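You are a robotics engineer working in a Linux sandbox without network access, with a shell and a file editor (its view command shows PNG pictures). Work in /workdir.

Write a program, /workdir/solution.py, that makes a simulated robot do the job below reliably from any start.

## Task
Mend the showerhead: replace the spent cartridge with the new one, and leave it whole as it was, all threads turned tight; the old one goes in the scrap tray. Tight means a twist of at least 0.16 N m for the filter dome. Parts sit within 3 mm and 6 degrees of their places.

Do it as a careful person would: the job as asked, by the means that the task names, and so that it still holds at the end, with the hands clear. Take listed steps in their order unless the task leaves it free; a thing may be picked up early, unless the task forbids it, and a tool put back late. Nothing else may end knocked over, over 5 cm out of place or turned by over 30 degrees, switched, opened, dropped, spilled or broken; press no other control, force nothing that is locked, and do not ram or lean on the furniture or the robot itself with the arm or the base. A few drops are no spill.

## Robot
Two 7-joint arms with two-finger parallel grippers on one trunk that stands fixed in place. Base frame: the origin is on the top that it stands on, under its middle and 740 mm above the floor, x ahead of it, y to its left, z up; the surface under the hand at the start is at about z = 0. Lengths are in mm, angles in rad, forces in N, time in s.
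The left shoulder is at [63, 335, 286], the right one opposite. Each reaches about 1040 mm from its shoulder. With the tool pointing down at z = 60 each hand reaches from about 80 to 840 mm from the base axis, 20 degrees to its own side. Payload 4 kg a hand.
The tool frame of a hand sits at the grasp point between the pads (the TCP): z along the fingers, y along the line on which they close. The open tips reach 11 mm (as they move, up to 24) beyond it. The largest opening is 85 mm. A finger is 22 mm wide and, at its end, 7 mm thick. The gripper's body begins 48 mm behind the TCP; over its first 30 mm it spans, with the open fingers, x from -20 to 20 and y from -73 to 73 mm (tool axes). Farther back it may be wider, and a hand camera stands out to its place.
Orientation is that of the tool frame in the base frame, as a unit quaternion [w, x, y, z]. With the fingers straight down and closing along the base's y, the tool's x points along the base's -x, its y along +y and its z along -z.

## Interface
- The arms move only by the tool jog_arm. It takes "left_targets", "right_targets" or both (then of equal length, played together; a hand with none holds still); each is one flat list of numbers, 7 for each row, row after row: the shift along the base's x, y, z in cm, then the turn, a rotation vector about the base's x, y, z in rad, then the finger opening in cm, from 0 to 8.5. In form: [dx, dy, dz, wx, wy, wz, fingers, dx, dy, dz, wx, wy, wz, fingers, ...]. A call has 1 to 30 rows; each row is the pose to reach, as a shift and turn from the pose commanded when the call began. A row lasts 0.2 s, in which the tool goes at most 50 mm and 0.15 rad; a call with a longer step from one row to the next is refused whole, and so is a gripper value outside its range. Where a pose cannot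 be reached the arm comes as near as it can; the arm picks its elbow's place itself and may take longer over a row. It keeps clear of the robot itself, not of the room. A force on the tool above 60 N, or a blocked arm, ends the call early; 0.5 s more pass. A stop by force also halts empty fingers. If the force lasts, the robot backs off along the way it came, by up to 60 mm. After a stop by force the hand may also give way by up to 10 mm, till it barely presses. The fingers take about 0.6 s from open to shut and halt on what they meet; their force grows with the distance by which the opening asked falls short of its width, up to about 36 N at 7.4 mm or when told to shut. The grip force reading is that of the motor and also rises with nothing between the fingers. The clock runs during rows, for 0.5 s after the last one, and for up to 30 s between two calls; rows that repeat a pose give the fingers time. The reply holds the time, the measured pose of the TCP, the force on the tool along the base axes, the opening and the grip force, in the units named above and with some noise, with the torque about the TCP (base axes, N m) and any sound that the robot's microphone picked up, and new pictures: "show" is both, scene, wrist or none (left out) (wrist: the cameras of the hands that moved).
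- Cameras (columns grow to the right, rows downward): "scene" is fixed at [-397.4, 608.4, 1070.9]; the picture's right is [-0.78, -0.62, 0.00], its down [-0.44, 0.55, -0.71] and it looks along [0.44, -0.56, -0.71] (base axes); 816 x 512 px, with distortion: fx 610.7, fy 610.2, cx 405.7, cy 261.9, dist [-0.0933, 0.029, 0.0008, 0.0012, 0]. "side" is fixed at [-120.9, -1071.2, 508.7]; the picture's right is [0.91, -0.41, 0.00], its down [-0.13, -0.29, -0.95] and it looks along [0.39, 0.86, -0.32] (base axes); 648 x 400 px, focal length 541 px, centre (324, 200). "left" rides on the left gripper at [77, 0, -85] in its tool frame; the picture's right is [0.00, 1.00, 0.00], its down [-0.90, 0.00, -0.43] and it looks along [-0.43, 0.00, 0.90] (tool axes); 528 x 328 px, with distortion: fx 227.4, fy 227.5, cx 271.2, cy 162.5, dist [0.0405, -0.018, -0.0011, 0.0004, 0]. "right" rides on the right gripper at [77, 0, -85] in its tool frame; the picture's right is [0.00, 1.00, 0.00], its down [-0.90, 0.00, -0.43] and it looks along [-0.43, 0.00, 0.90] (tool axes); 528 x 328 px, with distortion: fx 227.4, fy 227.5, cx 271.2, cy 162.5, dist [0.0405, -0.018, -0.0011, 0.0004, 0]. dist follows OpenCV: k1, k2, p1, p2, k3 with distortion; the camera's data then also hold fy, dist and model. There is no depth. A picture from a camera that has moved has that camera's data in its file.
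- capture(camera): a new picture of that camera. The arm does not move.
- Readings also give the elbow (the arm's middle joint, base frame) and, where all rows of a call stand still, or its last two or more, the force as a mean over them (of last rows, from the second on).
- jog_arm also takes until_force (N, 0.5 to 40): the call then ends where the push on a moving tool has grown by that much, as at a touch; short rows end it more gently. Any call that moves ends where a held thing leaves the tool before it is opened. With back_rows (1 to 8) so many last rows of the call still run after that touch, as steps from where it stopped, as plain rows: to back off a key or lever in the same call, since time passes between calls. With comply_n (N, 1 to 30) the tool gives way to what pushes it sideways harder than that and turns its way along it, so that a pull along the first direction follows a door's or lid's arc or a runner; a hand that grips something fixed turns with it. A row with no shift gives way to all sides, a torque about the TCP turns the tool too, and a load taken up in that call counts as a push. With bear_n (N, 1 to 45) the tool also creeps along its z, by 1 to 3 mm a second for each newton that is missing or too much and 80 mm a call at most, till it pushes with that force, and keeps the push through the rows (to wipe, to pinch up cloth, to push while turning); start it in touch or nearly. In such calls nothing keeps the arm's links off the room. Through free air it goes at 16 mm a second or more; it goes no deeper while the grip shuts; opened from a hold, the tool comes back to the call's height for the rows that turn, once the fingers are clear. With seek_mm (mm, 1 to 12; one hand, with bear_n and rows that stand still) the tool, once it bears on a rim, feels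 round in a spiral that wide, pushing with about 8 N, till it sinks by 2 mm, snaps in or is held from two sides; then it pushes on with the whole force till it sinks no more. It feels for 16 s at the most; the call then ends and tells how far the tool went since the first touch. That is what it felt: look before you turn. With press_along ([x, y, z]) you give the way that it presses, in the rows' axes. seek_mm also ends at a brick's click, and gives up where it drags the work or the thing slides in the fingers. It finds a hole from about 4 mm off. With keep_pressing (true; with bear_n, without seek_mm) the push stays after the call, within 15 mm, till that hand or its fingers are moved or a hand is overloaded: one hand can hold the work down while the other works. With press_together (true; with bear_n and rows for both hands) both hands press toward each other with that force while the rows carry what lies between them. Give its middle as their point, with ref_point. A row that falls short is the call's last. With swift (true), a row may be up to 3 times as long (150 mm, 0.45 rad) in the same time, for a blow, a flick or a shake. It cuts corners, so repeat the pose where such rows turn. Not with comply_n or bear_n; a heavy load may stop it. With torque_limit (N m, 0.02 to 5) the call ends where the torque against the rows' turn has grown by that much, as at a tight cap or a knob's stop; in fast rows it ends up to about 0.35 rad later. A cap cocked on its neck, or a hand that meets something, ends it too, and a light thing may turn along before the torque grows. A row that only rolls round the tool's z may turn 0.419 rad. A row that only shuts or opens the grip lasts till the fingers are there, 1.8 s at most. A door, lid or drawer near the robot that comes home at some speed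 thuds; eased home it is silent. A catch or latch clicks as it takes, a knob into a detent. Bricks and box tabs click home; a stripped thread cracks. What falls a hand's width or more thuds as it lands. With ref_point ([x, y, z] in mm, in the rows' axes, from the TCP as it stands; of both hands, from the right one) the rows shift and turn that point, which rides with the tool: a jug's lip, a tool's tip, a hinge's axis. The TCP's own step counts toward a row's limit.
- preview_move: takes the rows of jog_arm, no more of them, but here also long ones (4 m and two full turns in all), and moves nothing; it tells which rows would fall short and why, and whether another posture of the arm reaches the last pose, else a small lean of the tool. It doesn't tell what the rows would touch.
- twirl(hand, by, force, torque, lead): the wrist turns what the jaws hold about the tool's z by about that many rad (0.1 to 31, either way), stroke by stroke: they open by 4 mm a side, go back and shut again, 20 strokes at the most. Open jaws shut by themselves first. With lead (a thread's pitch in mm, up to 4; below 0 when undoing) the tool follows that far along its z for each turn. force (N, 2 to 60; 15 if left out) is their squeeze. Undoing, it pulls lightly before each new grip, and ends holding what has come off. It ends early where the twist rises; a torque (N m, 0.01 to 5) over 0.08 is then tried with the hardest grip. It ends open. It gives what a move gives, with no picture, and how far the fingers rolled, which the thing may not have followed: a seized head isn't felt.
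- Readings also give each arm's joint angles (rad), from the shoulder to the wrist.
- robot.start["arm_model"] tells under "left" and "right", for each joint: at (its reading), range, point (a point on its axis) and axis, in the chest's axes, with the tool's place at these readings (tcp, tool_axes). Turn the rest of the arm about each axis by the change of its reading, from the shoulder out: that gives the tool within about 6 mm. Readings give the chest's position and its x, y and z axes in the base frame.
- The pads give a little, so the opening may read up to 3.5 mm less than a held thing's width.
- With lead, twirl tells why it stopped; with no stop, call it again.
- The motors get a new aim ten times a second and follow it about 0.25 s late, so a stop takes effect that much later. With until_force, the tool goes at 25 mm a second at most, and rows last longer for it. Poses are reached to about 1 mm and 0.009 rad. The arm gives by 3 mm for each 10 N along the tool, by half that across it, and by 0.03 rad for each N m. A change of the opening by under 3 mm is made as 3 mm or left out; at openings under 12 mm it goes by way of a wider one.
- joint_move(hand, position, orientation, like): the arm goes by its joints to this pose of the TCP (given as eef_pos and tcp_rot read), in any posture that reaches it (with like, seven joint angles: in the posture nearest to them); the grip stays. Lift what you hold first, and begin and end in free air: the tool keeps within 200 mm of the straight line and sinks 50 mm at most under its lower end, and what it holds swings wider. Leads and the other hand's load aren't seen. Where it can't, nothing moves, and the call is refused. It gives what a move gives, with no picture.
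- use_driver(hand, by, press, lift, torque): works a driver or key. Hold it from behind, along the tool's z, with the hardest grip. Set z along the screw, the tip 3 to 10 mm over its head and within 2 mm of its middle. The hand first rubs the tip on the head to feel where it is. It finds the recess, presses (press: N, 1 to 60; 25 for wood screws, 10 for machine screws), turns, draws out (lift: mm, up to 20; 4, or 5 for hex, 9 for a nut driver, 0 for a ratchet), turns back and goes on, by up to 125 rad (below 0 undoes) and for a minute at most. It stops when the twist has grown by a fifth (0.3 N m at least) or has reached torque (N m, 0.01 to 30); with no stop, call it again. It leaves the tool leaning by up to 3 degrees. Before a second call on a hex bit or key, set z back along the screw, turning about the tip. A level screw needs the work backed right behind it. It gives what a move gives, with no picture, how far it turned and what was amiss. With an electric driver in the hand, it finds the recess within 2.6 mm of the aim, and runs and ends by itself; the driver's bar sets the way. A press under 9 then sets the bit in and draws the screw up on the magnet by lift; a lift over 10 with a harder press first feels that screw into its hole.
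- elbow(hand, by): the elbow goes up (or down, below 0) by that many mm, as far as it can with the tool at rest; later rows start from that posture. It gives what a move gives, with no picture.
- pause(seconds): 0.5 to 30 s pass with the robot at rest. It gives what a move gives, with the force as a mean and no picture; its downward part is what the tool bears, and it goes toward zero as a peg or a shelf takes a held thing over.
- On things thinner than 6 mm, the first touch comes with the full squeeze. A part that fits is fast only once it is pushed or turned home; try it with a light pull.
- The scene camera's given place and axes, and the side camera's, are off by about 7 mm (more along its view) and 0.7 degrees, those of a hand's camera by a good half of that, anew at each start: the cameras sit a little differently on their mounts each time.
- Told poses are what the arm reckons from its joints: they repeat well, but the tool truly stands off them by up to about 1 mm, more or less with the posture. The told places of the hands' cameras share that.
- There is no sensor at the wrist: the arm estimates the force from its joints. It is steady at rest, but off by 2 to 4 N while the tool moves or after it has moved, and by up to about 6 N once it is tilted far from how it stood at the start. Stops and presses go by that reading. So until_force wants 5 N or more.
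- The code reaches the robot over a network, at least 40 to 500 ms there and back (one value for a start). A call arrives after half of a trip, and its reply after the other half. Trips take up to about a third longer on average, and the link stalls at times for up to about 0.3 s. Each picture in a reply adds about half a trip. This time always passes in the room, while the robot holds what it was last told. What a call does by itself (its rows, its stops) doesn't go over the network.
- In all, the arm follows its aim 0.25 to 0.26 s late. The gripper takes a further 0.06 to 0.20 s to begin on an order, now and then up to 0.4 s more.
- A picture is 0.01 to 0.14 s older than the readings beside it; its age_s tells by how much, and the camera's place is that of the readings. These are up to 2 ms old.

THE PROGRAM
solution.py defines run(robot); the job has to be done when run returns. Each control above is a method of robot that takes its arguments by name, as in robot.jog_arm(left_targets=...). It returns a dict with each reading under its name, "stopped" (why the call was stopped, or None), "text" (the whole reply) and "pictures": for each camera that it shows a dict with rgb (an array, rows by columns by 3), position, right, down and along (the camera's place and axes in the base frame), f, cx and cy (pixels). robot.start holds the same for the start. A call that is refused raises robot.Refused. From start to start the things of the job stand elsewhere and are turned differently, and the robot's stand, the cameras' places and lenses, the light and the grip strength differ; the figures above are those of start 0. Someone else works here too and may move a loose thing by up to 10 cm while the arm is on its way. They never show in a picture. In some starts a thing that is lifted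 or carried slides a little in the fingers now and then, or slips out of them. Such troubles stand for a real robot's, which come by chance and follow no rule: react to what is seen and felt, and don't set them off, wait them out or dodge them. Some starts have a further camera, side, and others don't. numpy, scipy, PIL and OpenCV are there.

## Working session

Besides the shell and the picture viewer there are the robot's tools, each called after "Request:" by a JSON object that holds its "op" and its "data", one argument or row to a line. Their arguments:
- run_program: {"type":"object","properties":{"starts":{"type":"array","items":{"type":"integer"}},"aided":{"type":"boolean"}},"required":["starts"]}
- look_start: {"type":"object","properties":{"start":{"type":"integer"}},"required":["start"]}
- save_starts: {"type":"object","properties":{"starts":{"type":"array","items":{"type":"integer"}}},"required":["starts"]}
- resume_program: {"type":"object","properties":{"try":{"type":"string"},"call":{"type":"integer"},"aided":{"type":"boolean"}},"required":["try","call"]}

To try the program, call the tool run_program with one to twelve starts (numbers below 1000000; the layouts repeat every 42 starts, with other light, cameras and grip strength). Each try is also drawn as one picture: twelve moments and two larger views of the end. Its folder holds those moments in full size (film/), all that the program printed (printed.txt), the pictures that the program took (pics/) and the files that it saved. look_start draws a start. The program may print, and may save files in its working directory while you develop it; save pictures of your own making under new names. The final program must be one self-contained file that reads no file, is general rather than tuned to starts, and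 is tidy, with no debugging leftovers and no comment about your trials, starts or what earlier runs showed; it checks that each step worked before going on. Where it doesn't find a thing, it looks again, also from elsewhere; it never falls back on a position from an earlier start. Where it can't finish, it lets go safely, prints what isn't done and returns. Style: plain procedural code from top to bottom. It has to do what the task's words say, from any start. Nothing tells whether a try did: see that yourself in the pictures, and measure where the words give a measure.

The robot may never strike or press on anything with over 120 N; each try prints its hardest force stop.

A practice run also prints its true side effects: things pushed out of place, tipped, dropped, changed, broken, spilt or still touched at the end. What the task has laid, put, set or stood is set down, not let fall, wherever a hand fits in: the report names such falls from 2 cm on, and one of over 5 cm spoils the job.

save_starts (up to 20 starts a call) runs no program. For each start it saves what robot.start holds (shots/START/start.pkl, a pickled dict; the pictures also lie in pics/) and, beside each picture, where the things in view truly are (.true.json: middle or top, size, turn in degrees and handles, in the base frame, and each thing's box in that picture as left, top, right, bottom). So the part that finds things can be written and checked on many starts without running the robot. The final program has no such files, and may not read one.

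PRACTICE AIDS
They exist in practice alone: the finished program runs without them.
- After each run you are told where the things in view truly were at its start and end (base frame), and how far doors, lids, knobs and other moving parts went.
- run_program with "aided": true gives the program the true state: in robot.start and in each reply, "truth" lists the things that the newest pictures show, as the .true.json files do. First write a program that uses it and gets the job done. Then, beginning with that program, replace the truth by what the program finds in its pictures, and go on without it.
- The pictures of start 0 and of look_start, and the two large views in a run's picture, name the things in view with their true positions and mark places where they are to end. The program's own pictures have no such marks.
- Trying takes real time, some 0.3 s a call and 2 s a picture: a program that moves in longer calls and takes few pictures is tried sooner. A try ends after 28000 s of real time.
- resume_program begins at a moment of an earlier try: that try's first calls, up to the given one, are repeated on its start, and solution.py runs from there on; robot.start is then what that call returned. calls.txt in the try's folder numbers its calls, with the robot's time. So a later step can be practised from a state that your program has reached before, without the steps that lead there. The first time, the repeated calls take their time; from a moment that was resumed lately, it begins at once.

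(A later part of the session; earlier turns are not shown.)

```bash
cd /workdir && wc src/*.py && cat dev.sh && sed -n 1,420p src/core.py
```

```text
 1310  7424 60311 src/core.py
   63   234  3519 src/tail.py
 1373  7658 63830 total
cat src/core.py src/tail.py $1 > solution.py
"""Mend the showerhead: swap its spent filter cartridge for the new one.

Lengths are in mm and angles in rad, in the robot's base frame.
A hand's "stance" is (x, y, z, heading, lean): where its TCP is, which way its camera
stands out, and how far its wrist leans that way. The jaws always close along a level line.
A thing's "place" is (x, y, z, heading, tilt): where its middle is, and which way and
how far its axis is tipped.
"""
from types import SimpleNamespace

import cv2
import numpy as np
from scipy import ndimage
from scipy.optimize import least_squares
from scipy.spatial.transform import Rotation

HANDS = ('left', 'right')
UP = np.array([0.0, 0.0, 1.0, 0.0, 0.0])
QUARTER = np.pi / 2
HEADINGS = np.arange(-np.pi, np.pi, np.pi / 12)

UPPER_ARM, FOREARM, WRIST = 421, 314, 309
PALM = 48                # the palm lies so far behind the TCP
WIDE = 85                # the largest opening
HIGH = 360               # a TCP height that clears everything on the table
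TALL = 290               # the height assumed for anything unknown on the table
MAST = [(0, 0, 0, 0, 54, 100), (-85, 0, 52, 0, 36, 112), (0, 0, -200, 0, 26, np.inf)]

THREAD_TURN = 15.8       # from the start of the dome's thread to its seat
THREAD_RISE = 5.0
PRESS = 16               # N on the dome, so that the table holds the body against the twist
TIGHT = 0.32             # N m; twice what the job asks for
TRAY_FLOOR = 4

CELL = 5                 # the table is mapped in cells of this size
GROUND = np.stack(np.meshgrid(np.arange(-400.0, 800, CELL), np.arange(-950.0, 950, CELL),
                              [0.0], indexing='ij'), -1)[:, :, 0]


def circle(radius, z, count=24):
    angles = np.arange(count) * 2 * np.pi / count
    return np.c_[radius * np.cos(angles), radius * np.sin(angles), np.full(count, z)]


def drum(radius, low, high):
    return np.r_[circle(radius, low), circle(radius, high)]


def box(xs, ys, zs):
    return np.array([(x, y, z) for x in xs for y in ys for z in zs], float)


# Heights count from each thing's foot. "pieces" are convex and listed from below, each with
# whether it shows the thing's colour (upright chrome walls only mirror the table). "ring" is a
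# crisp circle (radius, height), "seat" the foot's height in the showerhead, "entry" the height
# at which the foot starts to engage, and "pinch" where the pads take hold.
CARTRIDGE = dict(radius=20.5, height=66, seat=28, entry=62, pinch=44, ring=(20.5, 56),
                 pieces=[(drum(20.5, 0, 56), 1), (drum(9, 56, 66), 1)])
THINGS = {
    'body': SimpleNamespace(colour='chrome', radius=55, height=62, ring=(55, 9),
                            pieces=[(drum(55, 0, 9), 0), (circle(55, 9), 1), (drum(28, 30, 62), 0)]),
    'tray': SimpleNamespace(colour='red', radius=62, height=30, ring=None,
                            pieces=[(np.r_[box((-75, 75), (-55, 55), (30,)),
                                           box((-68, 68), (-48, 48), (0,))], 1)]),
    'new': SimpleNamespace(colour='white', **CARTRIDGE),
    'spent': SimpleNamespace(colour='brown', **CARTRIDGE),
    'cap': SimpleNamespace(colour='blue', radius=20.5, height=14, seat=84, entry=94, pinch=11,
                           ring=(17.5, 14), pieces=[(drum(20.5, 0, 14), 1), (circle(18, 14), 0)]),
    'dome': SimpleNamespace(colour='chrome', radius=28, height=83, seat=52 + THREAD_RISE, entry=98,
                            pinch=26, ring=(8.4, 83),
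                            pieces=[(drum(28, 0, 44), 0), (circle(27, 45), 1),
                                    (drum(14, 56, 83), 0), (circle(13, 83), 1)]),
}

now = SimpleNamespace()  # the newest readings, and all that is known of the table


class Mishap(Exception):
    """A step went wrong and may be tried again."""


class Impasse(Exception):
    """The job cannot be finished."""


# ---------------------------------------------------------------- geometry

def tipped(heading, tilt):
    """Rotation matrices that tip z by `tilt` toward `heading`."""
    ch, sh, ct, st = np.cos(heading), np.sin(heading), np.cos(tilt), np.sin(tilt)
    return np.stack([np.stack([ch * ct, -sh, ch * st], -1),
                     np.stack([sh * ct, ch, sh * st], -1),
                     np.stack([-st, 0 * st, ct], -1)], -2)


def attitude(stances):
    """The tool's axes, as columns, in each stance."""
    return tipped(stances[..., 3], stances[..., 4]) * [1, -1, -1]


def wrapped(angle):
    return (angle + np.pi) % (2 * np.pi) - np.pi


def apart(one, other):
    """The level distance between places or stances."""
    return np.linalg.norm(np.asarray(one)[..., :2] - np.asarray(other)[..., :2], axis=-1)


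def subdivide(corners, step, turn):
    """Evenly spaced stances along a line through the given ones."""
    corners = np.array(corners, float)
    moves = np.diff(corners, axis=0)
    rows = np.maximum(np.linalg.norm(moves[:, :3], axis=1) / step, np.hypot(*moves[:, 3:].T) / turn)
    marks = np.r_[0, np.cumsum(rows + 1e-9)]
    along = np.linspace(0, marks[-1], int(np.ceil(marks[-1])) + 1)
    return np.column_stack([np.interp(along, marks, column) for column in corners.T])


def climb(score, start, steps):
    """Pattern search for the highest score; returns it and where it is."""
    best, value = start, score(start)
    for scale in (1, 0.5, 0.25, 0.125):
        for _ in range(12):
            trials = [best + sign * scale * step for step in steps for sign in (1, -1)]
            values = [score(trial) for trial in trials]
            if max(values) <= value:
                break
            best, value = trials[np.argmax(values)], max(values)
    return value, best


def points_of(name, place, points):
    """Points given in a thing's own frame, in the base frame."""
    return (points - [0, 0, THINGS[name].height / 2]) @ tipped(place[3], place[4]).T + place[:3]


def half_height(name, tilt):
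    thing = THINGS[name]
    return thing.height / 2 * abs(np.cos(tilt)) + thing.radius * abs(np.sin(tilt))


def resting(name, xy, floor=0, heading=0, tilt=0):
    return np.array([xy[0], xy[1], floor + half_height(name, tilt), heading, tilt], float)


def seated(name):
    return resting(name, now.places['body'], THINGS[name].seat)


def place_of(name):
    return seated(name) if name in now.stack else now.places[name]


def top_of(name):
    place = place_of(name)
    return place[2] + half_height(name, place[4])


def in_tray(xy):
    tray = now.places['tray']
    local = (np.r_[xy[:2], 0] - tray[:3]) @ tipped(tray[3], 0.0)
    return abs(local[0]) < 70 and abs(local[1]) < 50


def standing_about():
    """The things whose places are known, other than the one in the hand."""
    return [name for name in now.places
            if name not in now.lost and not (now.held and now.held.name == name)]


# ---------------------------------------------------------------- moving the arms

def act(control, **arguments):
    """Call one of the robot's controls, keep its readings and notice a part that got away."""
    try:
        now.reading = getattr(now.robot, control)(**arguments)
    except now.robot.Refused as refusal:
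        raise Mishap(f'{control} was refused: {refusal}') from refusal
    held = now.held
    if held and ('left the tool' in (now.reading['stopped'] or '')
                 or width(held.hand) < 2 * THINGS[held.name].radius - 5):
        now.places[held.name] = resting(held.name, held_place())
        now.lost.add(held.name)
        now.held = None
        raise Mishap(f'the {held.name} slipped out of the fingers')
    return now.reading['stopped']


def width(hand):
    return now.reading[hand + '_gripper_width']


def tool_pose(hand):
    w, x, y, z = now.reading[hand + '_tcp_rot']
    return np.array(now.reading[hand + '_eef_pos'], float), Rotation.from_quat([x, y, z, w]).as_matrix()


def side(hand):
    return 1 if hand == 'left' else -1


def azimuth(hand, points):
    offset = np.asarray(points)[..., :2] - now.shoulder[hand][:2]
    return np.arctan2(offset[..., 1], offset[..., 0])


def stance_of(hand):
    """The measured stance, its heading counted so that the last joint's stop is never passed."""
    position, axes = tool_pose(hand)
    near = azimuth(hand, position - WRIST * axes[:, 2]) - side(hand) * now.reading[hand + '_joint angles'][6]
    heading = near + wrapped(np.arctan2(axes[0, 1], -axes[1, 1]) - near)
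    return np.r_[position, heading, np.arctan2(-axes[2, 0], -axes[2, 2])]


def held_place():
    """Where the middle of the held part is."""
    position, axes = tool_pose(now.held.hand)
    return position + axes @ now.held.middle


def rows_to(hand, stances):
    position, axes = tool_pose(hand)
    turns = Rotation.from_matrix(attitude(stances) @ axes.T).as_rotvec()
    rows = np.c_[(stances[:, :3] - position) / 10, turns, np.full(len(stances), now.opening[hand] / 10)]
    return {hand + '_targets': rows.ravel().tolist()}


def stand_still(hand, rows, **options):
    return act('jog_arm', **{hand + '_targets': [0, 0, 0, 0, 0, 0, now.opening[hand] / 10] * rows}, **options)


def set_fingers(hand, opening):
    now.opening[hand] = float(min(opening, WIDE))
    stand_still(hand, 3)


def glide(hand, corners, step=35, touch=None):
    """Move through the given stances. With `touch` (N), tell whether a touch ended the move."""
    path = subdivide([stance_of(hand), *corners], step, 0.13)[1:]
    for first in range(0, len(path), 20):
        part = path[first:first + 20]
        stopped = act('jog_arm', **rows_to(hand, part), **({'until_force': touch} if touch else {}))
        if stopped and touch:
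            return True
        miss = np.abs(stance_of(hand) - part[-1])
        if stopped or miss[:3].max() > 8 or miss[3:].max() > 0.1:
            raise Mishap(f'the {hand} arm fell short: {stopped or "out of reach"}')
    return False


def posture(hand, stances):
    """Elbow-up joint angles for each stance, and how strained they are (inf: out of reach)."""
    axes = attitude(stances)
    wrist = stances[:, :3] - WRIST * axes[:, :, 2] - now.shoulder[hand]
    span, bearing = np.linalg.norm(wrist, axis=1), np.arctan2(wrist[:, 1], wrist[:, 0])
    elbow = np.arccos(np.clip((span ** 2 - UPPER_ARM ** 2 - FOREARM ** 2) / (2 * UPPER_ARM * FOREARM), -1, 1))
    pitch = np.arccos(wrist[:, 2] / span) - np.arctan2(FOREARM * np.sin(elbow), UPPER_ARM + FOREARM * np.cos(elbow))
    local = tipped(bearing, pitch + elbow).transpose(0, 2, 1) @ axes
    swivel = np.arctan2(local[:, 1, 2], local[:, 0, 2])
    bend = np.arccos(np.clip(local[:, 2, 2], -1, 1))
    roll = np.arctan2(-local[:, 2, 1], local[:, 2, 0])
    sign = side(hand)
    joints = np.c_[-sign * bearing, pitch, 0 * span, elbow, sign * swivel, bend, sign * roll]
    fits = ((span > 238) & (span < 730) & (pitch > -0.3) & (bend > 0.12) & (bend < 2.0)
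            & (abs(swivel) < 2.0) & (abs(roll) < 2.7) & (abs(bearing) < 2.3))
    strain = ((roll / 2.5) ** 2 + (swivel / 1.2) ** 2 + 3 * stances[:, 4] ** 2
              + 2 * np.exp((238 - span) / 30) + 2 * np.exp((span - 730) / 40))
    return joints, np.where(fits, strain, np.inf)


def straighten(hand, stance):
    """Go by the joints to a stance close by, with the elbow up over the arm's line."""
    x, y, z, w = Rotation.from_matrix(attitude(stance)).as_quat().tolist()
    if act('joint_move', hand=hand, position=stance[:3].tolist(), orientation=[w, x, y, z],
           like=posture(hand, stance[None])[0][0].tolist()):
        raise Mishap(f'the {hand} arm was stopped while it turned its elbow up')


# ---------------------------------------------------------------- seeing

def ramp(values, low, high):
    return np.clip((values - low) / (high - low), 0, 1)


def tones(rgb):
    """Red against blue, green against both, and lightness, all as logarithms."""
    red, green, blue = np.log(cv2.GaussianBlur(rgb.astype(np.float32), (0, 0), 0.7) + 8).transpose(2, 0, 1)
    return np.dstack([red - blue, green - (red + blue) / 2, (red + green + blue) / 3])


def table_tone(pictures):
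    """The table is the bluest large surface that a camera sees."""
    pixels = np.concatenate([tones(picture['rgb'])[:190].reshape(-1, 3) for picture in pictures])
    pixels = pixels[pixels[:, 2] > np.median(pixels[:, 2]) - 0.5]
    return np.median(pixels[abs(pixels[:, 0] - np.percentile(pixels[:, 0], 12)) < 0.07], axis=0)


def camera_of(picture, mount):
    """A picture's camera, shifted and turned by the error of its mount."""
    axes = np.array([picture['right'], picture['down'], picture['along']]).T
    return SimpleNamespace(
        position=picture['position'] + axes @ mount[:3], axes=axes @ Rotation.from_rotvec(mount[3:]).as_matrix(),
        matrix=np.array([[picture['f'], 0, picture['cx']], [0, picture.get('fy', picture['f']), picture['cy']],
                         [0, 0, 1]]),
        dist=np.array(picture.get('dist', [0] * 5), float))


def project(camera, points):
    local = (points - camera.position) @ camera.axes
    x, y = np.moveaxis(local[..., :2] / np.maximum(local[..., 2:], 1), -1, 0)
    k1, k2, p1, p2, k3 = camera.dist
    r2 = np.minimum(x * x + y * y, 3)
    radial = 1 + r2 * (k1 + r2 * (k2 + r2 * k3)) + 2 * (p1 * np.clip(y, -2, 2) + p2 * np.clip(x, -2, 2))
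    bent = np.stack([x * radial + p2 * r2, y * radial + p1 * r2], -1)
    return bent * camera.matrix.diagonal()[:2] + camera.matrix[:2, 2]


def back_project(camera, pixels, z):
    """Where the rays through some pixels come down to the height z."""
    flat = cv2.undistortPoints(pixels.reshape(-1, 1, 2).astype(float), camera.matrix, camera.dist)[:, 0]
    rays = np.c_[flat, np.ones(len(flat))] @ camera.axes.T
    return (camera.position + rays * ((z - camera.position[2]) / rays[:, 2:]))[:, :2]


def sample(image, pixels):
    return ndimage.map_coordinates(image.astype(np.float32), [pixels[..., 1], pixels[..., 0]], order=1)


def fill(canvas, pixels, value):
    """Paint the convex hull of some pixels."""
    corners = np.round(np.clip(pixels, -3000, 3000) * 16).astype(np.int32)
    cv2.fillConvexPoly(canvas, cv2.convexHull(corners), value, cv2.LINE_8, 4)


def disc(radius):
    return cv2.getStructuringElement(cv2.MORPH_ELLIPSE, (2 * radius + 1,) * 2)


def fingertip(opening):
    """How far the tips reach beyond the TCP."""
    return min(11 + (WIDE - opening) / 4, 24)


def snapshot(hand):
    picture = now.robot.capture(camera=hand)['pictures'][hand]
    return SimpleNamespace(hand=hand, picture=picture, tool=tool_pose(hand), opening=width(hand))


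def develop(view):
    """Add a snapshot's camera, its colour classes and the pixels that the hand leaves clear."""
    view.camera = camera_of(view.picture, now.mount[view.hand])
    position, axes = view.tool
    half, tip = view.opening / 2, fingertip(view.opening) - 3
    blocks = [block * [1, sign, 1] for sign in (1, -1)
              for block in (box((-11, 11), (half, half + 10), (tip - 38, tip)),
                            box((-19, 19), (half + 3, 72), (-62, tip - 36)))]
    hidden = np.zeros(view.picture['rgb'].shape[:2], np.uint8)
    for block in blocks + ([now.held.rims] if now.held else []):
        fill(hidden, project(view.camera, position + block @ axes.T), 1)
    view.clear = cv2.dilate(hidden, disc(4)) == 0

    tone = tones(view.picture['rgb']) - now.tone[view.hand]
    alike = view.clear & (abs(tone[..., 0]) < 0.07) & (abs(tone[..., 1]) < 0.035) & (tone[..., 2] > -0.7)
    drift = np.median(tone[alike], axis=0) if alike.sum() > 3000 else np.zeros(3)
    warm, green, light = (tone - drift).transpose(2, 0, 1)
    neutral, vivid = ramp(warm, 0.06, 0.18) * ramp(-warm, -0.75, -0.55), ramp(warm, 0.6, 0.85)
    view.colour = {'chrome': np.maximum(neutral, ramp(-light, 0.6, 0.9) * (1 - vivid) * ramp(warm, -0.2, -0.1)),
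                   'white': neutral * ramp(light, -0.6, -0.35),
                   'blue': ramp(-warm, 0.2, 0.45),
                   'red': vivid * ramp(-green, 0.14, 0.24),
                   'brown': vivid * ramp(green, -0.14, -0.06)}
    view.table = view.clear & (abs(warm) < 0.11) & (green > -0.04) & (light > -0.8)
    view.beyond = view.clear & (warm > 0.7)
    view.darkness = -light
    rgb = view.picture['rgb'].astype(np.float32) + 8
    view.warmth = rgb[..., 0] - np.exp(now.tone[view.hand][0] + drift[0]) * rgb[..., 2]
    return view


def covered_by(view, names):
    """The pixels that these things, and what is stacked in the body, may take up."""
    canvas = np.zeros(view.clear.shape, np.uint8)
    for name in names:
        for piece, _ in THINGS[name].pieces:
            fill(canvas, project(view.camera, points_of(name, place_of(name), piece)), 1)
    return cv2.dilate(canvas, disc(2)) > 0


def agreement(view, name, place, usable):
    """How much more of its colour shows within a thing's outline than around it; -1 if out of sight."""
    thing = THINGS[name]
    outlines = [(project(view.camera, points_of(name, place, piece)), shows) for piece, shows in thing.pieces]
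    if name == 'body':
        outlines += [(project(view.camera, points_of(part, resting(part, place, THINGS[part].seat), piece)), 0)
                     for part in now.stack for piece, _ in THINGS[part].pieces]
    pixels = np.concatenate([outline for outline, _ in outlines])
    band = max(2, int(6 * view.camera.matrix[0, 0] / np.linalg.norm(place[:3] - view.camera.position)))
    low, high = pixels.min(0) - band, pixels.max(0) + band + 1
    (left, top), (right, bottom) = np.clip([low, high], 0, usable.shape[::-1]).astype(int)
    if (right - left) * (bottom - top) < 0.6 * np.prod(high - low):
        return -1
    inside, whole = np.zeros((2, bottom - top, right - left), np.uint8)
    for outline, shows in outlines:
        fill(inside, outline - (left, top), shows)
        fill(whole, outline - (left, top), 1)
    usable, colour = usable[top:bottom, left:right], view.colour[thing.colour][top:bottom, left:right]
    within, around = usable & (inside > 0), usable & (cv2.dilate(whole, disc(band)) > whole)
    if within.sum() < max(0.5 * inside.sum(), 12) or around.sum() < 12:
        return -1
    return float(colour[within].mean() - colour[around].mean())


def likely_spots(view, name, usable):
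    """A few spots on the table where a patch of a thing's colour and size shows."""
    thing = THINGS[name]
    height = {'body': 9, 'dome': 40}.get(name, thing.height / 2)
    pixels = project(view.camera, GROUND + [0, 0, height])
    colour = sample(view.colour[thing.colour] * usable, pixels)
    reach = round(thing.radius / CELL)
```

```bash
cd /workdir && sed -n 420,860p src/core.py
```

```text
    reach = round(thing.radius / CELL)
    core, wide = (cv2.filter2D(colour, -1, disc(r) / disc(r).sum()) for r in (reach, 2 * reach))
    response = (core - wide) * (ndimage.distance_transform_edt(~(sample(view.table, pixels) > 0.5)) < 2 * reach)
    peaks = np.argwhere((response == ndimage.maximum_filter(response, reach + 2)) & (response > 0.15))
    return [GROUND[tuple(peak)] for peak in sorted(peaks, key=lambda peak: -response[tuple(peak)])[:5]]


def ways_to_rest(name, xy):
    if name == 'body':
        return [resting(name, xy)]
    if name == 'tray':
        return [resting(name, xy, heading=heading) for heading in HEADINGS[:12]]
    floor = TRAY_FLOOR if 'tray' in now.places and in_tray(xy) else 0
    return [resting(name, xy, floor)] + [resting(name, xy, floor, heading, QUARTER) for heading in HEADINGS[::2]]


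def ring_edge(view, name, place, reach):
    """Pixels on an upright thing's crisp circle, sought within `reach` of where it should be."""
    radius, z = THINGS[name].ring
    offsets = np.arange(-reach, reach + 0.1, 0.25)
    spokes = np.stack([points_of(name, place, circle(radius + offset, z, 72)) for offset in offsets], 1)
    pixels = project(view.camera, spokes)
    profile = sample(view.darkness if name == 'dome' else view.warmth, pixels)
    fall = -ndimage.gaussian_filter(profile, (0.7, 3), (0, 1), mode=('wrap', 'nearest'))
    spoke, steepest = np.arange(72), fall.argmax(1)
    edge, strength = pixels[spoke, steepest], fall[spoke, steepest]
    return edge[(steepest > 0) & (steepest < len(offsets) - 1) & (sample(view.clear, edge) > 0.99)
                & (strength > max(0.3 * np.percentile(strength, 75), 1e-3))]


def ring_misses(camera, name, place, edge):
    radius, z = THINGS[name].ring
    return apart(back_project(camera, edge, place[2] - THINGS[name].height / 2 + z), place) - radius


def pinpoint(view, name, place):
    """An upright thing's place, fitted to its crisp circle; None if the circle isn't there."""
    for reach in (5, 2):
        edge = ring_edge(view, name, place, reach)
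        if len(edge) < 24:
            return None
        fit = least_squares(lambda xy: ring_misses(view.camera, name, np.r_[xy, place[2:]], edge),
                            place[:2], loss='cauchy', f_scale=0.6)
        place = np.r_[fit.x, place[2:]]
    return place if (abs(fit.fun) < 1.0).sum() >= 24 else None


def recognise(view, name, thorough):
    """Look for a thing in a view: (agreement, place), the agreement -1 if its place is out of sight."""
    others = [other for other in standing_about() + now.stack if other not in (name, 'tray')]
    usable = view.clear & ~covered_by(view, [o for o in others if name != 'body' or o not in now.stack])

    def score(place):
        return agreement(view, name, place, usable)

    def fitted(place):
        turnable = name == 'tray' or place[4] > 0
        return climb(score, place, np.diag([6, 6, 0, 0.25, 0])[[0, 1, 3] if turnable else [0, 1]])

    fits = []
    if name in standing_about():
        if score(now.places[name]) == -1:
            return -1, None
        fits.append(fitted(now.places[name]))
    if thorough or not fits or fits[0][0] < 0.6:
        guesses = [place for spot in likely_spots(view, name, usable) for place in ways_to_rest(name, spot)]
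        guesses.sort(key=score, reverse=True)
        for tilt in (0, QUARTER):
            fits += [fitted(place) for place in [guess for guess in guesses if guess[4] == tilt][:3]]
    return max(fits, key=lambda fit: fit[0], default=(0, None))


def chart(view):
    """Add the table top and the open floor that a view shows to the map."""
    pixels = project(view.camera, GROUND)
    near = apart(GROUND, view.camera.position) < 2 * view.camera.position[2]
    known = view.clear & covered_by(view, standing_about() + now.stack)
    now.table |= near & (sample(view.table, pixels) > 0.9)
    now.open |= near & (sample(view.table | view.beyond | known, pixels) > 0.9)

    robot = np.min([apart(GROUND, spot) for spot in [(0, 0), *now.shoulder.values()]], axis=0) < 85
    patches, _ = ndimage.label(ndimage.binary_opening(now.open | robot, disc(1)))
    free = ndimage.binary_closing(patches == np.bincount(patches[patches > 0]).argmax(), disc(4))
    room = np.zeros(free.shape, np.uint8)
    fill(room, np.argwhere(free | now.visited)[:, ::-1], 1)
    now.to_unknown = ndimage.distance_transform_edt(free) * CELL - 8
    now.to_wall = ndimage.distance_transform_edt(room) * CELL - 8
    now.to_edge = ndimage.distance_transform_edt(ndimage.binary_closing(now.table & free, disc(2))) * CELL


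def on_map(field, points):
    cells = np.round((points[..., :2] - GROUND[0, 0, :2]) / CELL).astype(int)
    return field[tuple(np.moveaxis(np.clip(cells, 0, np.array(field.shape) - 1), -1, 0))]


def observe(hand, wanted=None):
    """Take a picture and bring the places of the things in it up to date; `view.seen` names them."""
    view = develop(snapshot(hand))
    view.seen = set()
    for name in list(now.places):
        if name in now.stack or (now.held and now.held.name == name):
            continue
        value, place = recognise(view, name, name == wanted)
        if value >= 0.5:
            close = np.linalg.norm(place[:3] - view.camera.position) < 330
            exact = pinpoint(view, name, place) if close and place[4] == 0 and THINGS[name].ring else None
            now.places[name] = place if exact is None else exact
            now.lost.discard(name)
            view.seen.add(name)
        elif value > -1 and name == wanted:
            now.lost.add(name)
    chart(view)
    return view


def pad_mount(views):
    """The shift of a hand's camera on its mount, from the edges of its own dark pads."""
    light = np.max([tones(view.picture['rgb'])[..., 2] for view in views], axis=0)
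    light = np.minimum(light, np.median(light[:190]) - 0.3)
    position, axes = views[0].tool
    half = views[0].opening / 2
    ends, backs = box(np.arange(-8, 9, 2), (-half, half), (7.5,)), box((-11,), (-half, half), np.arange(-22, 5, 3))
    edges = np.r_[ends, backs]
    outward = np.r_[np.tile([0, 0, 1.5], (len(ends), 1)), np.tile([-1.2, 0, 0], (len(backs), 1))]
    points = position + np.stack([edges + outward, edges - outward]) @ axes.T
    camera = camera_of(views[0].picture, np.zeros(6))
    shift = np.zeros(3)
    for step, count in ((1, 14), (0.2, 7)):
        shifts = shift + box(*[step * np.arange(-count, count + 1)] * 3)
        outside, inside = sample(light, project(camera, points[:, None] - (shifts @ camera.axes.T)[:, None]))
        shift = shifts[(outside - inside).mean(1).argmax()]
    return np.r_[shift, 0, 0, 0]


def fit_mount(views, rings):
    """Refine a camera's mount from views of the showerhead's circles. Tells whether they agree."""
    hand, first = views[0].hand, views[0]
    start = now.mount[hand]
    pads = first.tool[0] + box((-11,), (-42.5, 42.5), (-20, 7.5)) @ first.tool[1].T
    pad_pixels = project(camera_of(first.picture, start), pads)
    guess = np.r_[start, now.places['body'][:2]]

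    def misses(values):
        cameras = [camera_of(view.picture, values[:6]) for view in views]
        parts = [ring_misses(cameras[index], name, resting(name, values[6:], floor), edge) / 0.6
                 for index, name, floor, edge in edges]
        return np.concatenate([*parts, (project(cameras[0], pads) - pad_pixels).ravel(), values[3:6] / 0.007])

    for reach in (6, 3, 2):
        for view in views:
            view.camera = camera_of(view.picture, guess[:6])
        edges = [(index, name, floor, ring_edge(view, name, resting(name, guess[6:], floor), reach))
                 for index, view in enumerate(views) for name, floor in rings]
        if min(len(edge) for *_, edge in edges) < 20:
            return False
        fit = least_squares(misses, guess, loss='soft_l1', x_scale=[1, 1, 1, 0.004, 0.004, 0.004, 1, 1])
        guess = fit.x
    if np.median(abs(fit.fun)) > 0.9:
        return False
    now.mount[hand], now.places['body'][:2] = guess[:6], guess[6:]
    return True


# ---------------------------------------------------------------- planning

def hand_shape(opening, held=None):
    """Upright drums (x, y, z, radius, depth) round the hand and what it holds, in the tool's frame."""
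    half, tip = opening / 2, fingertip(opening)
    finger = np.array([(6, half + 3, tip - 5, 5), (-6, half + 3, tip - 5, 5), (0, half + 8, tip - 28, 12),
                       (0, 0.55 * half + 30, -45, 20), (0, 0.3 * half + 38, -78, 20), (58, 28, -152, 22)])
    balls = np.r_[finger, finger * [1, -1, 1, 1],
                  [(0, 0, -90, 40), (0, 0, -135, 40), (0, 0, -185, 42), (0, 0, -245, 44), (0, 0, -WRIST, 55),
                   (82, 0, -97, 22), (55, 0, -110, 12), (-45, 0, -92, 20), (-45, 0, -115, 20)]]
    shape = np.c_[balls, balls[:, 3]]
    if held:
        shape = np.r_[shape, np.c_[held.rims[::2], np.tile([3, held.leeway], (len(held.rims[::2]), 1))]]
    return shape


def obstacles(ignore=()):
    """What stands on the table, as level capsules (x0, y0, x1, y1, radius, top)."""
    capsules = MAST + [(*shoulder[:2], *shoulder[:2], 52, np.inf) for shoulder in now.shoulder.values()]
    for name in set(standing_about()) - set(now.stack) - set(ignore):
        place, thing = now.places[name], THINGS[name]
        if name == 'tray':
            corners = points_of(name, place, box((-71, 71), (-51, 51), (0,))[[0, 1, 3, 2, 0]])[:, :2]
            capsules += [(*one, *other, 4, thing.height) for one, other in zip(corners, corners[1:])]
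        elif name == 'body':
            top = max(top_of(part) for part in ['body'] + now.stack)
            capsules += [(*place[:2], *place[:2], radius, z) for radius, z in ((55, 14), (44, 30), (28, top))]
        else:
            inset = min(thing.radius, thing.height) / 2
            ends = points_of(name, place, box((0,), (0,), (inset, thing.height - inset)))[:, :2]
            capsules.append((*ends[0], *ends[1], thing.radius, top_of(name)))
    return np.array(capsules)


def gaps(points, capsules):
    """The level distance from each point to each capsule."""
    offset, along = points[..., None, :2] - capsules[:, :2], capsules[:, 2:4] - capsules[:, :2]
    share = np.clip((offset * along).sum(-1) / np.maximum((along ** 2).sum(-1), 1e-9), 0, 1)
    return np.linalg.norm(offset - share[..., None] * along, axis=-1) - capsules[:, 4]


def least_height(stances, shape, margin, ignore=()):
    """The lowest z at which the hand is clear, for the other values of each stance."""
    centres = shape[:, :3] @ attitude(stances).transpose(0, 2, 1) + stances[:, None, :3] * [1, 1, 0]
    reach, capsules = shape[:, 3] + margin, obstacles(ignore)
    below = np.where(gaps(centres, capsules) < reach[:, None], capsules[:, 5], 0).max(-1)
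    below = np.where(on_map(now.to_unknown, centres) < reach, np.maximum(below, TALL), below)
    below = np.where(on_map(now.to_wall, centres) < reach, np.inf, below)
    return (below + shape[:, 4] - centres[..., 2]).max(-1)


def route(hand, goal):
    """A clear path from where the hand is to a stance, low if it carries a part; None if there is none."""
    start = stance_of(hand)
    held = now.held if now.held and now.held.hand == hand else None
    shape = hand_shape(max(width(hand), now.opening[hand]), held)
    detours = [np.zeros(3)] + [offset for radius in (70, 150, 250) for offset in circle(radius, 0, 8)]
    best, least = None, np.inf
    for detour in detours:
        via = (start + goal) / 2 + np.r_[detour, 0, 0]
        for corners in ([start, via, goal], [start, np.r_[via[:3], start[3:]], np.r_[via[:3], goal[3:]], goal]):
            path = subdivide(corners, 10, 0.1)
            floor = least_height(path, shape, 18)
            narrow = floor > np.maximum(path[:, 2], TALL - 90)
            floor = np.where(narrow, least_height(path, shape, 4), floor) + 6
            way = np.r_[0, np.cumsum(np.maximum(apart(path[1:], path[:-1]), 60 * abs(np.diff(path[:, 3]))))]
            if held:
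                path[:, 2] = min(start[2], goal[2])
            else:
                floor = np.maximum(floor, np.minimum(170, np.minimum(start[2] + way, goal[2] + way[-1] - way)))
            if floor.max() > HIGH + 40:
                continue
            slopes = floor - 1.5 * np.maximum(abs(way[:, None] - way) - 10, 0)
            path[:, 2] = np.maximum(path[:, 2], slopes.max(1))
            joints, strain = posture(hand, path[1:])
            if np.isinf(strain[2:]).any() or abs(np.diff(joints, axis=0)).max(initial=0) > 0.7:
                continue
            cost = way[-1] + 30 * narrow.sum() + (3 if held else 1) * path[:, 2].max()
            if cost < least:
                best, least = np.r_[path, [goal]], cost
            if not detour.any() and not narrow.any() and path[:, 2].max() < max(start[2], goal[2], 170) + 15:
                return best
    return best


def travel(hand, goal):
    path = route(hand, goal)
    if path is None:
        raise Mishap(f'there is no clear way for the {hand} hand')
    glide(hand, path)


def previews_well(hand, path):
    """Whether the robot itself can follow a path without meeting a stop or its own body."""
    rows = subdivide([stance_of(hand), *path], 10, 0.05)
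    rows = rows[np.linspace(0, len(rows) - 1, 31).round().astype(int)[1:]]
    try:
        return 'fall short' not in now.robot.preview_move(**rows_to(hand, rows))['text']
    except now.robot.Refused:
        return False


def park(hand):
    """Fold an arm away, high up and as far out to its own side as the room allows."""
    for angle in side(hand) * np.radians(np.arange(100, -61, -20)):
        stance = np.r_[now.shoulder[hand][:2] + 290 * np.array([np.cos(angle), np.sin(angle)]), HIGH, angle, 0]
        if least_height(stance[None], hand_shape(WIDE), 30)[0] < HIGH:
            path = route(hand, stance)
            if path is not None and previews_well(hand, path):
                glide(hand, path, step=45)
                if abs(now.reading[hand + '_joint angles'][2]) > 0.6:
                    straighten(hand, stance)
                now.parked.add(hand)
                return
    raise Mishap(f'there is no room to park the {hand} arm')


def make_way_for(hand):
    other = HANDS[1 - HANDS.index(hand)]
    if other not in now.parked:
        park(other)
    now.parked.discard(hand)


def aimed(hand, points, headings, lean, offset):
    """Stances that put a point of the tool's frame on any of `points`, with any of the headings."""
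    stances = np.array([(*point[:3], heading, lean) for point in points for heading in headings], float)
    axes = attitude(stances)
    stances[:, :3] -= axes @ offset
    bearing = azimuth(hand, stances[:, :3] - WRIST * axes[:, :, 2])
    stances[:, 3] = bearing + wrapped(stances[:, 3] - bearing)
    return stances


def ranked(hand, stances, rise, shape, ignore=(), costs=0):
    """Those stances that are clear, and within reach up to `rise` above, best first, with their costs."""
    costs = costs + np.maximum(posture(hand, stances)[1], posture(hand, stances + rise * UP)[1])
    stances, costs = stances[np.isfinite(costs)], costs[np.isfinite(costs)]
    if len(stances):
        for margin, penalty in ((4, np.inf), (12, 2), (25, 1)):
            costs = costs + np.where(least_height(stances, shape, margin, ignore) > stances[:, 2], penalty, 0)
        costs = costs + 0.15 * abs(stances[:, 3] - stance_of(hand)[3])
    return [(costs[index], stances[index]) for index in np.argsort(costs) if np.isfinite(costs[index])]


def first_workable(hand, choices, rise):
    """The first of the ranked stances that the hand can come down to from `rise` above."""
    tried = []
    for _, stance in choices:
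        if len(tried) < 12 and all(apart(stance, old) > 30 or abs(stance[3] - old[3]) > 0.4 for old in tried):
            tried.append(stance)
            make_way_for(hand)
            path = route(hand, stance + rise * UP)
            if path is not None and previews_well(hand, [*path, stance]):
                return stance
    return None


def hold_for(name, place, stance):
    """How a part at `place` sits in a hand that closes on it in `stance`."""
    thing, axes = THINGS[name], attitude(stance)
    rims = points_of(name, place, drum(thing.radius, 0, thing.height))
    return SimpleNamespace(name=name, lean=stance[4], tilt=place[4], leeway=0,
                           middle=(place[:3] - stance[:3]) @ axes, rims=(rims - stance[:3]) @ axes)


def grasps(hand, name, headings, lean):
    """Ranked stances for taking a part where it is, and how far above them the hand looks first."""
    thing, place = THINGS[name], place_of(name)
    diameter = 2 * thing.radius
    along = thing.pinch if place[4] == 0 else min(thing.pinch, thing.height / 2)
    pinch = points_of(name, place, np.array([0, 0, along]))
    floor = THINGS['body'].height if name in now.stack else place[2] - half_height(name, place[4])
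    pinch[2] = max(pinch[2], floor + 3 + 8 * np.cos(lean) + 11 * abs(np.sin(lean)))
    stances = aimed(hand, [pinch], headings, lean, np.array([0, 0, fingertip(diameter) - 8]))
    rise = max(top_of(name) + 33 - stances[0, 2], 45)
    shape = hand_shape(diameter + 22)
    return ranked(hand, stances, rise, shape, [name, 'body'] if name in now.stack else [name]), rise


def releases(hand, hold, pitch, targets, ignore=()):
    """Ranked stances for putting a held part, pitched by so much, on a target (x, y, floor, cost)."""
    tilt = abs(hold.tilt - abs(pitch))
    middles = [resting(hold.name, target, target[2] + 0.5, tilt=tilt) for target in targets]
    stances = aimed(hand, middles, HEADINGS, hold.lean + pitch, hold.middle)
    shape = hand_shape(2 * THINGS[hold.name].radius + 16, SimpleNamespace(rims=hold.rims, leeway=-1))
    return ranked(hand, stances, 50, shape, [hold.name, *ignore], np.repeat(np.array(targets)[:, 3], len(HEADINGS)))


def free_spots(name, taker):
    """Targets on the open table from which the hand `taker` can take a part again, the best first."""
    spots = GROUND[::4, ::4].reshape(-1, 3)
    radius, body = THINGS[name].radius, now.places['body']
    spots = spots[on_map(now.to_edge, spots) > radius + 20]
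    room = np.minimum(gaps(spots, obstacles([name])).min(1), on_map(now.to_unknown, spots)) - radius
    strain = np.max([posture(taker, np.c_[spots[:, :2], np.full(len(spots), z), azimuth(taker, spots),
                                          np.zeros(len(spots))])[1] for z in (25, 140)], axis=0)
    lanes = [(*body[:2], *now.places[end][:2], 20, 0) for end in ('new', 'tray') if end != name]
    costs = (strain + apart(spots, body) / 90 + 6 * ramp(-room, -85, -25)
             + 3 * ramp(-on_map(now.to_edge, spots), -120, -40)
             + 1.5 * ramp(-gaps(spots, np.array(lanes)).min(1), -radius - 50, -radius))
    costs[(room < 25) | (apart(spots, now.places['tray']) < 75)] = np.inf
    chosen = []
    for index in np.argsort(costs)[:np.isfinite(costs).sum()]:
        if len(chosen) < 25 and all(apart(spots[index], other) > 50 for other in chosen):
            chosen.append(np.r_[spots[index], costs[index]])
    return chosen


def targets_at(name, goal):
    if goal == 'body':
        return [np.r_[now.places['body'][:2], THINGS[name].seat, 0]]
    if goal == 'tray':
        points = points_of('tray', now.places['tray'], box((0, -25, 25), (0,), (TRAY_FLOOR,)))
        return list(np.c_[points, (0, 0.5, 0.5)])
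    taker = now.worker
    if name == 'spent':
        taker = min(HANDS, key=lambda hand: abs(apart(now.places['tray'], now.shoulder[hand]) - 400))
    return free_spots(name, taker)


def styles(name, goal):
    """The ways to take and turn a part, as (hands, headings, lean, pitch, cost)."""
    heading, tilt = place_of(name)[3:]
    if goal == 'body' or (name in now.stack and name != 'spent'):
        return [([now.worker], HEADINGS, 0, 0, 0)] if tilt == 0 else []
    leans = (0, -0.3, 0.3, -0.55, 0.55, -0.8, 0.8)
    if tilt == 0:
        return [(HANDS, HEADINGS, lean, 0, 0) for lean in leans]
    ways = [(HANDS, [heading, heading + np.pi], lean, 0, 0 if goal == 'tray' else 50) for lean in leans]
    for lean in (0.45, 0.6, 0.8):
        ways.append((HANDS, [heading] if tilt < 2 else HEADINGS, lean, -QUARTER, 0))
        ways.append((HANDS, [heading + np.pi] if tilt < 2 else HEADINGS, lean - QUARTER, QUARTER, 0))
    return ways


def plan_move(name, goal):
    """A hand, a grasp and a pitch with which a part can be taken to the goal in one go, or None."""
    targets, moves = targets_at(name, goal), []
    for hands, headings, lean, pitch, cost in styles(name, goal) if targets else []:
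        for hand in hands:
            takes, rise = grasps(hand, name, headings, lean)
            if takes:
                puts = releases(hand, hold_for(name, place_of(name), takes[0][1]), pitch, targets, [goal][:goal == 'body'])
                if puts:
                    cost_all = cost + takes[0][0] + puts[0][0] + 1.5 * (hand != now.worker)
                    moves.append((cost_all, hand, takes, rise, puts, pitch))
    for _, hand, takes, rise, puts, pitch in sorted(moves, key=lambda move: move[0])[:8]:
        grasp = first_workable(hand, takes, rise)
        if grasp is not None and first_workable(hand, puts, 60) is not None:
            return SimpleNamespace(hand=hand, grasp=grasp, rise=rise, pitch=pitch, goal=goal)
    return None


# ---------------------------------------------------------------- finding things

def survey():
    """Look all round from a high spot for each hand; learn the cameras, the table and what is on it."""
    for hand in HANDS:
        start = stance_of(hand)
        now.visited |= apart(GROUND, start) < 50
        glide(hand, [np.r_[start[:2], max(start[2], HIGH), start[3:]]])
    views = []
    for hand in HANDS:
        start = stance_of(hand)
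        spot = np.r_[max(start[0] - 130, 270), start[1], HIGH, 0, 0]
        spot[3] = azimuth(hand, spot)
        now.visited |= apart(GROUND, spot) < 140
        roll = np.r_[0, 0, 0, np.copysign(2.1, start[3] - spot[3]), 0]
        glide(hand, [spot + roll])
        own = [snapshot(hand)]
        straighten(hand, spot)
        own.append(snapshot(hand))
        glide(hand, [spot - roll])
        own.append(snapshot(hand))
        now.tone[hand] = table_tone([view.picture for view in own])
        now.mount[hand] = pad_mount(own)
        views += [develop(view) for view in own]
```

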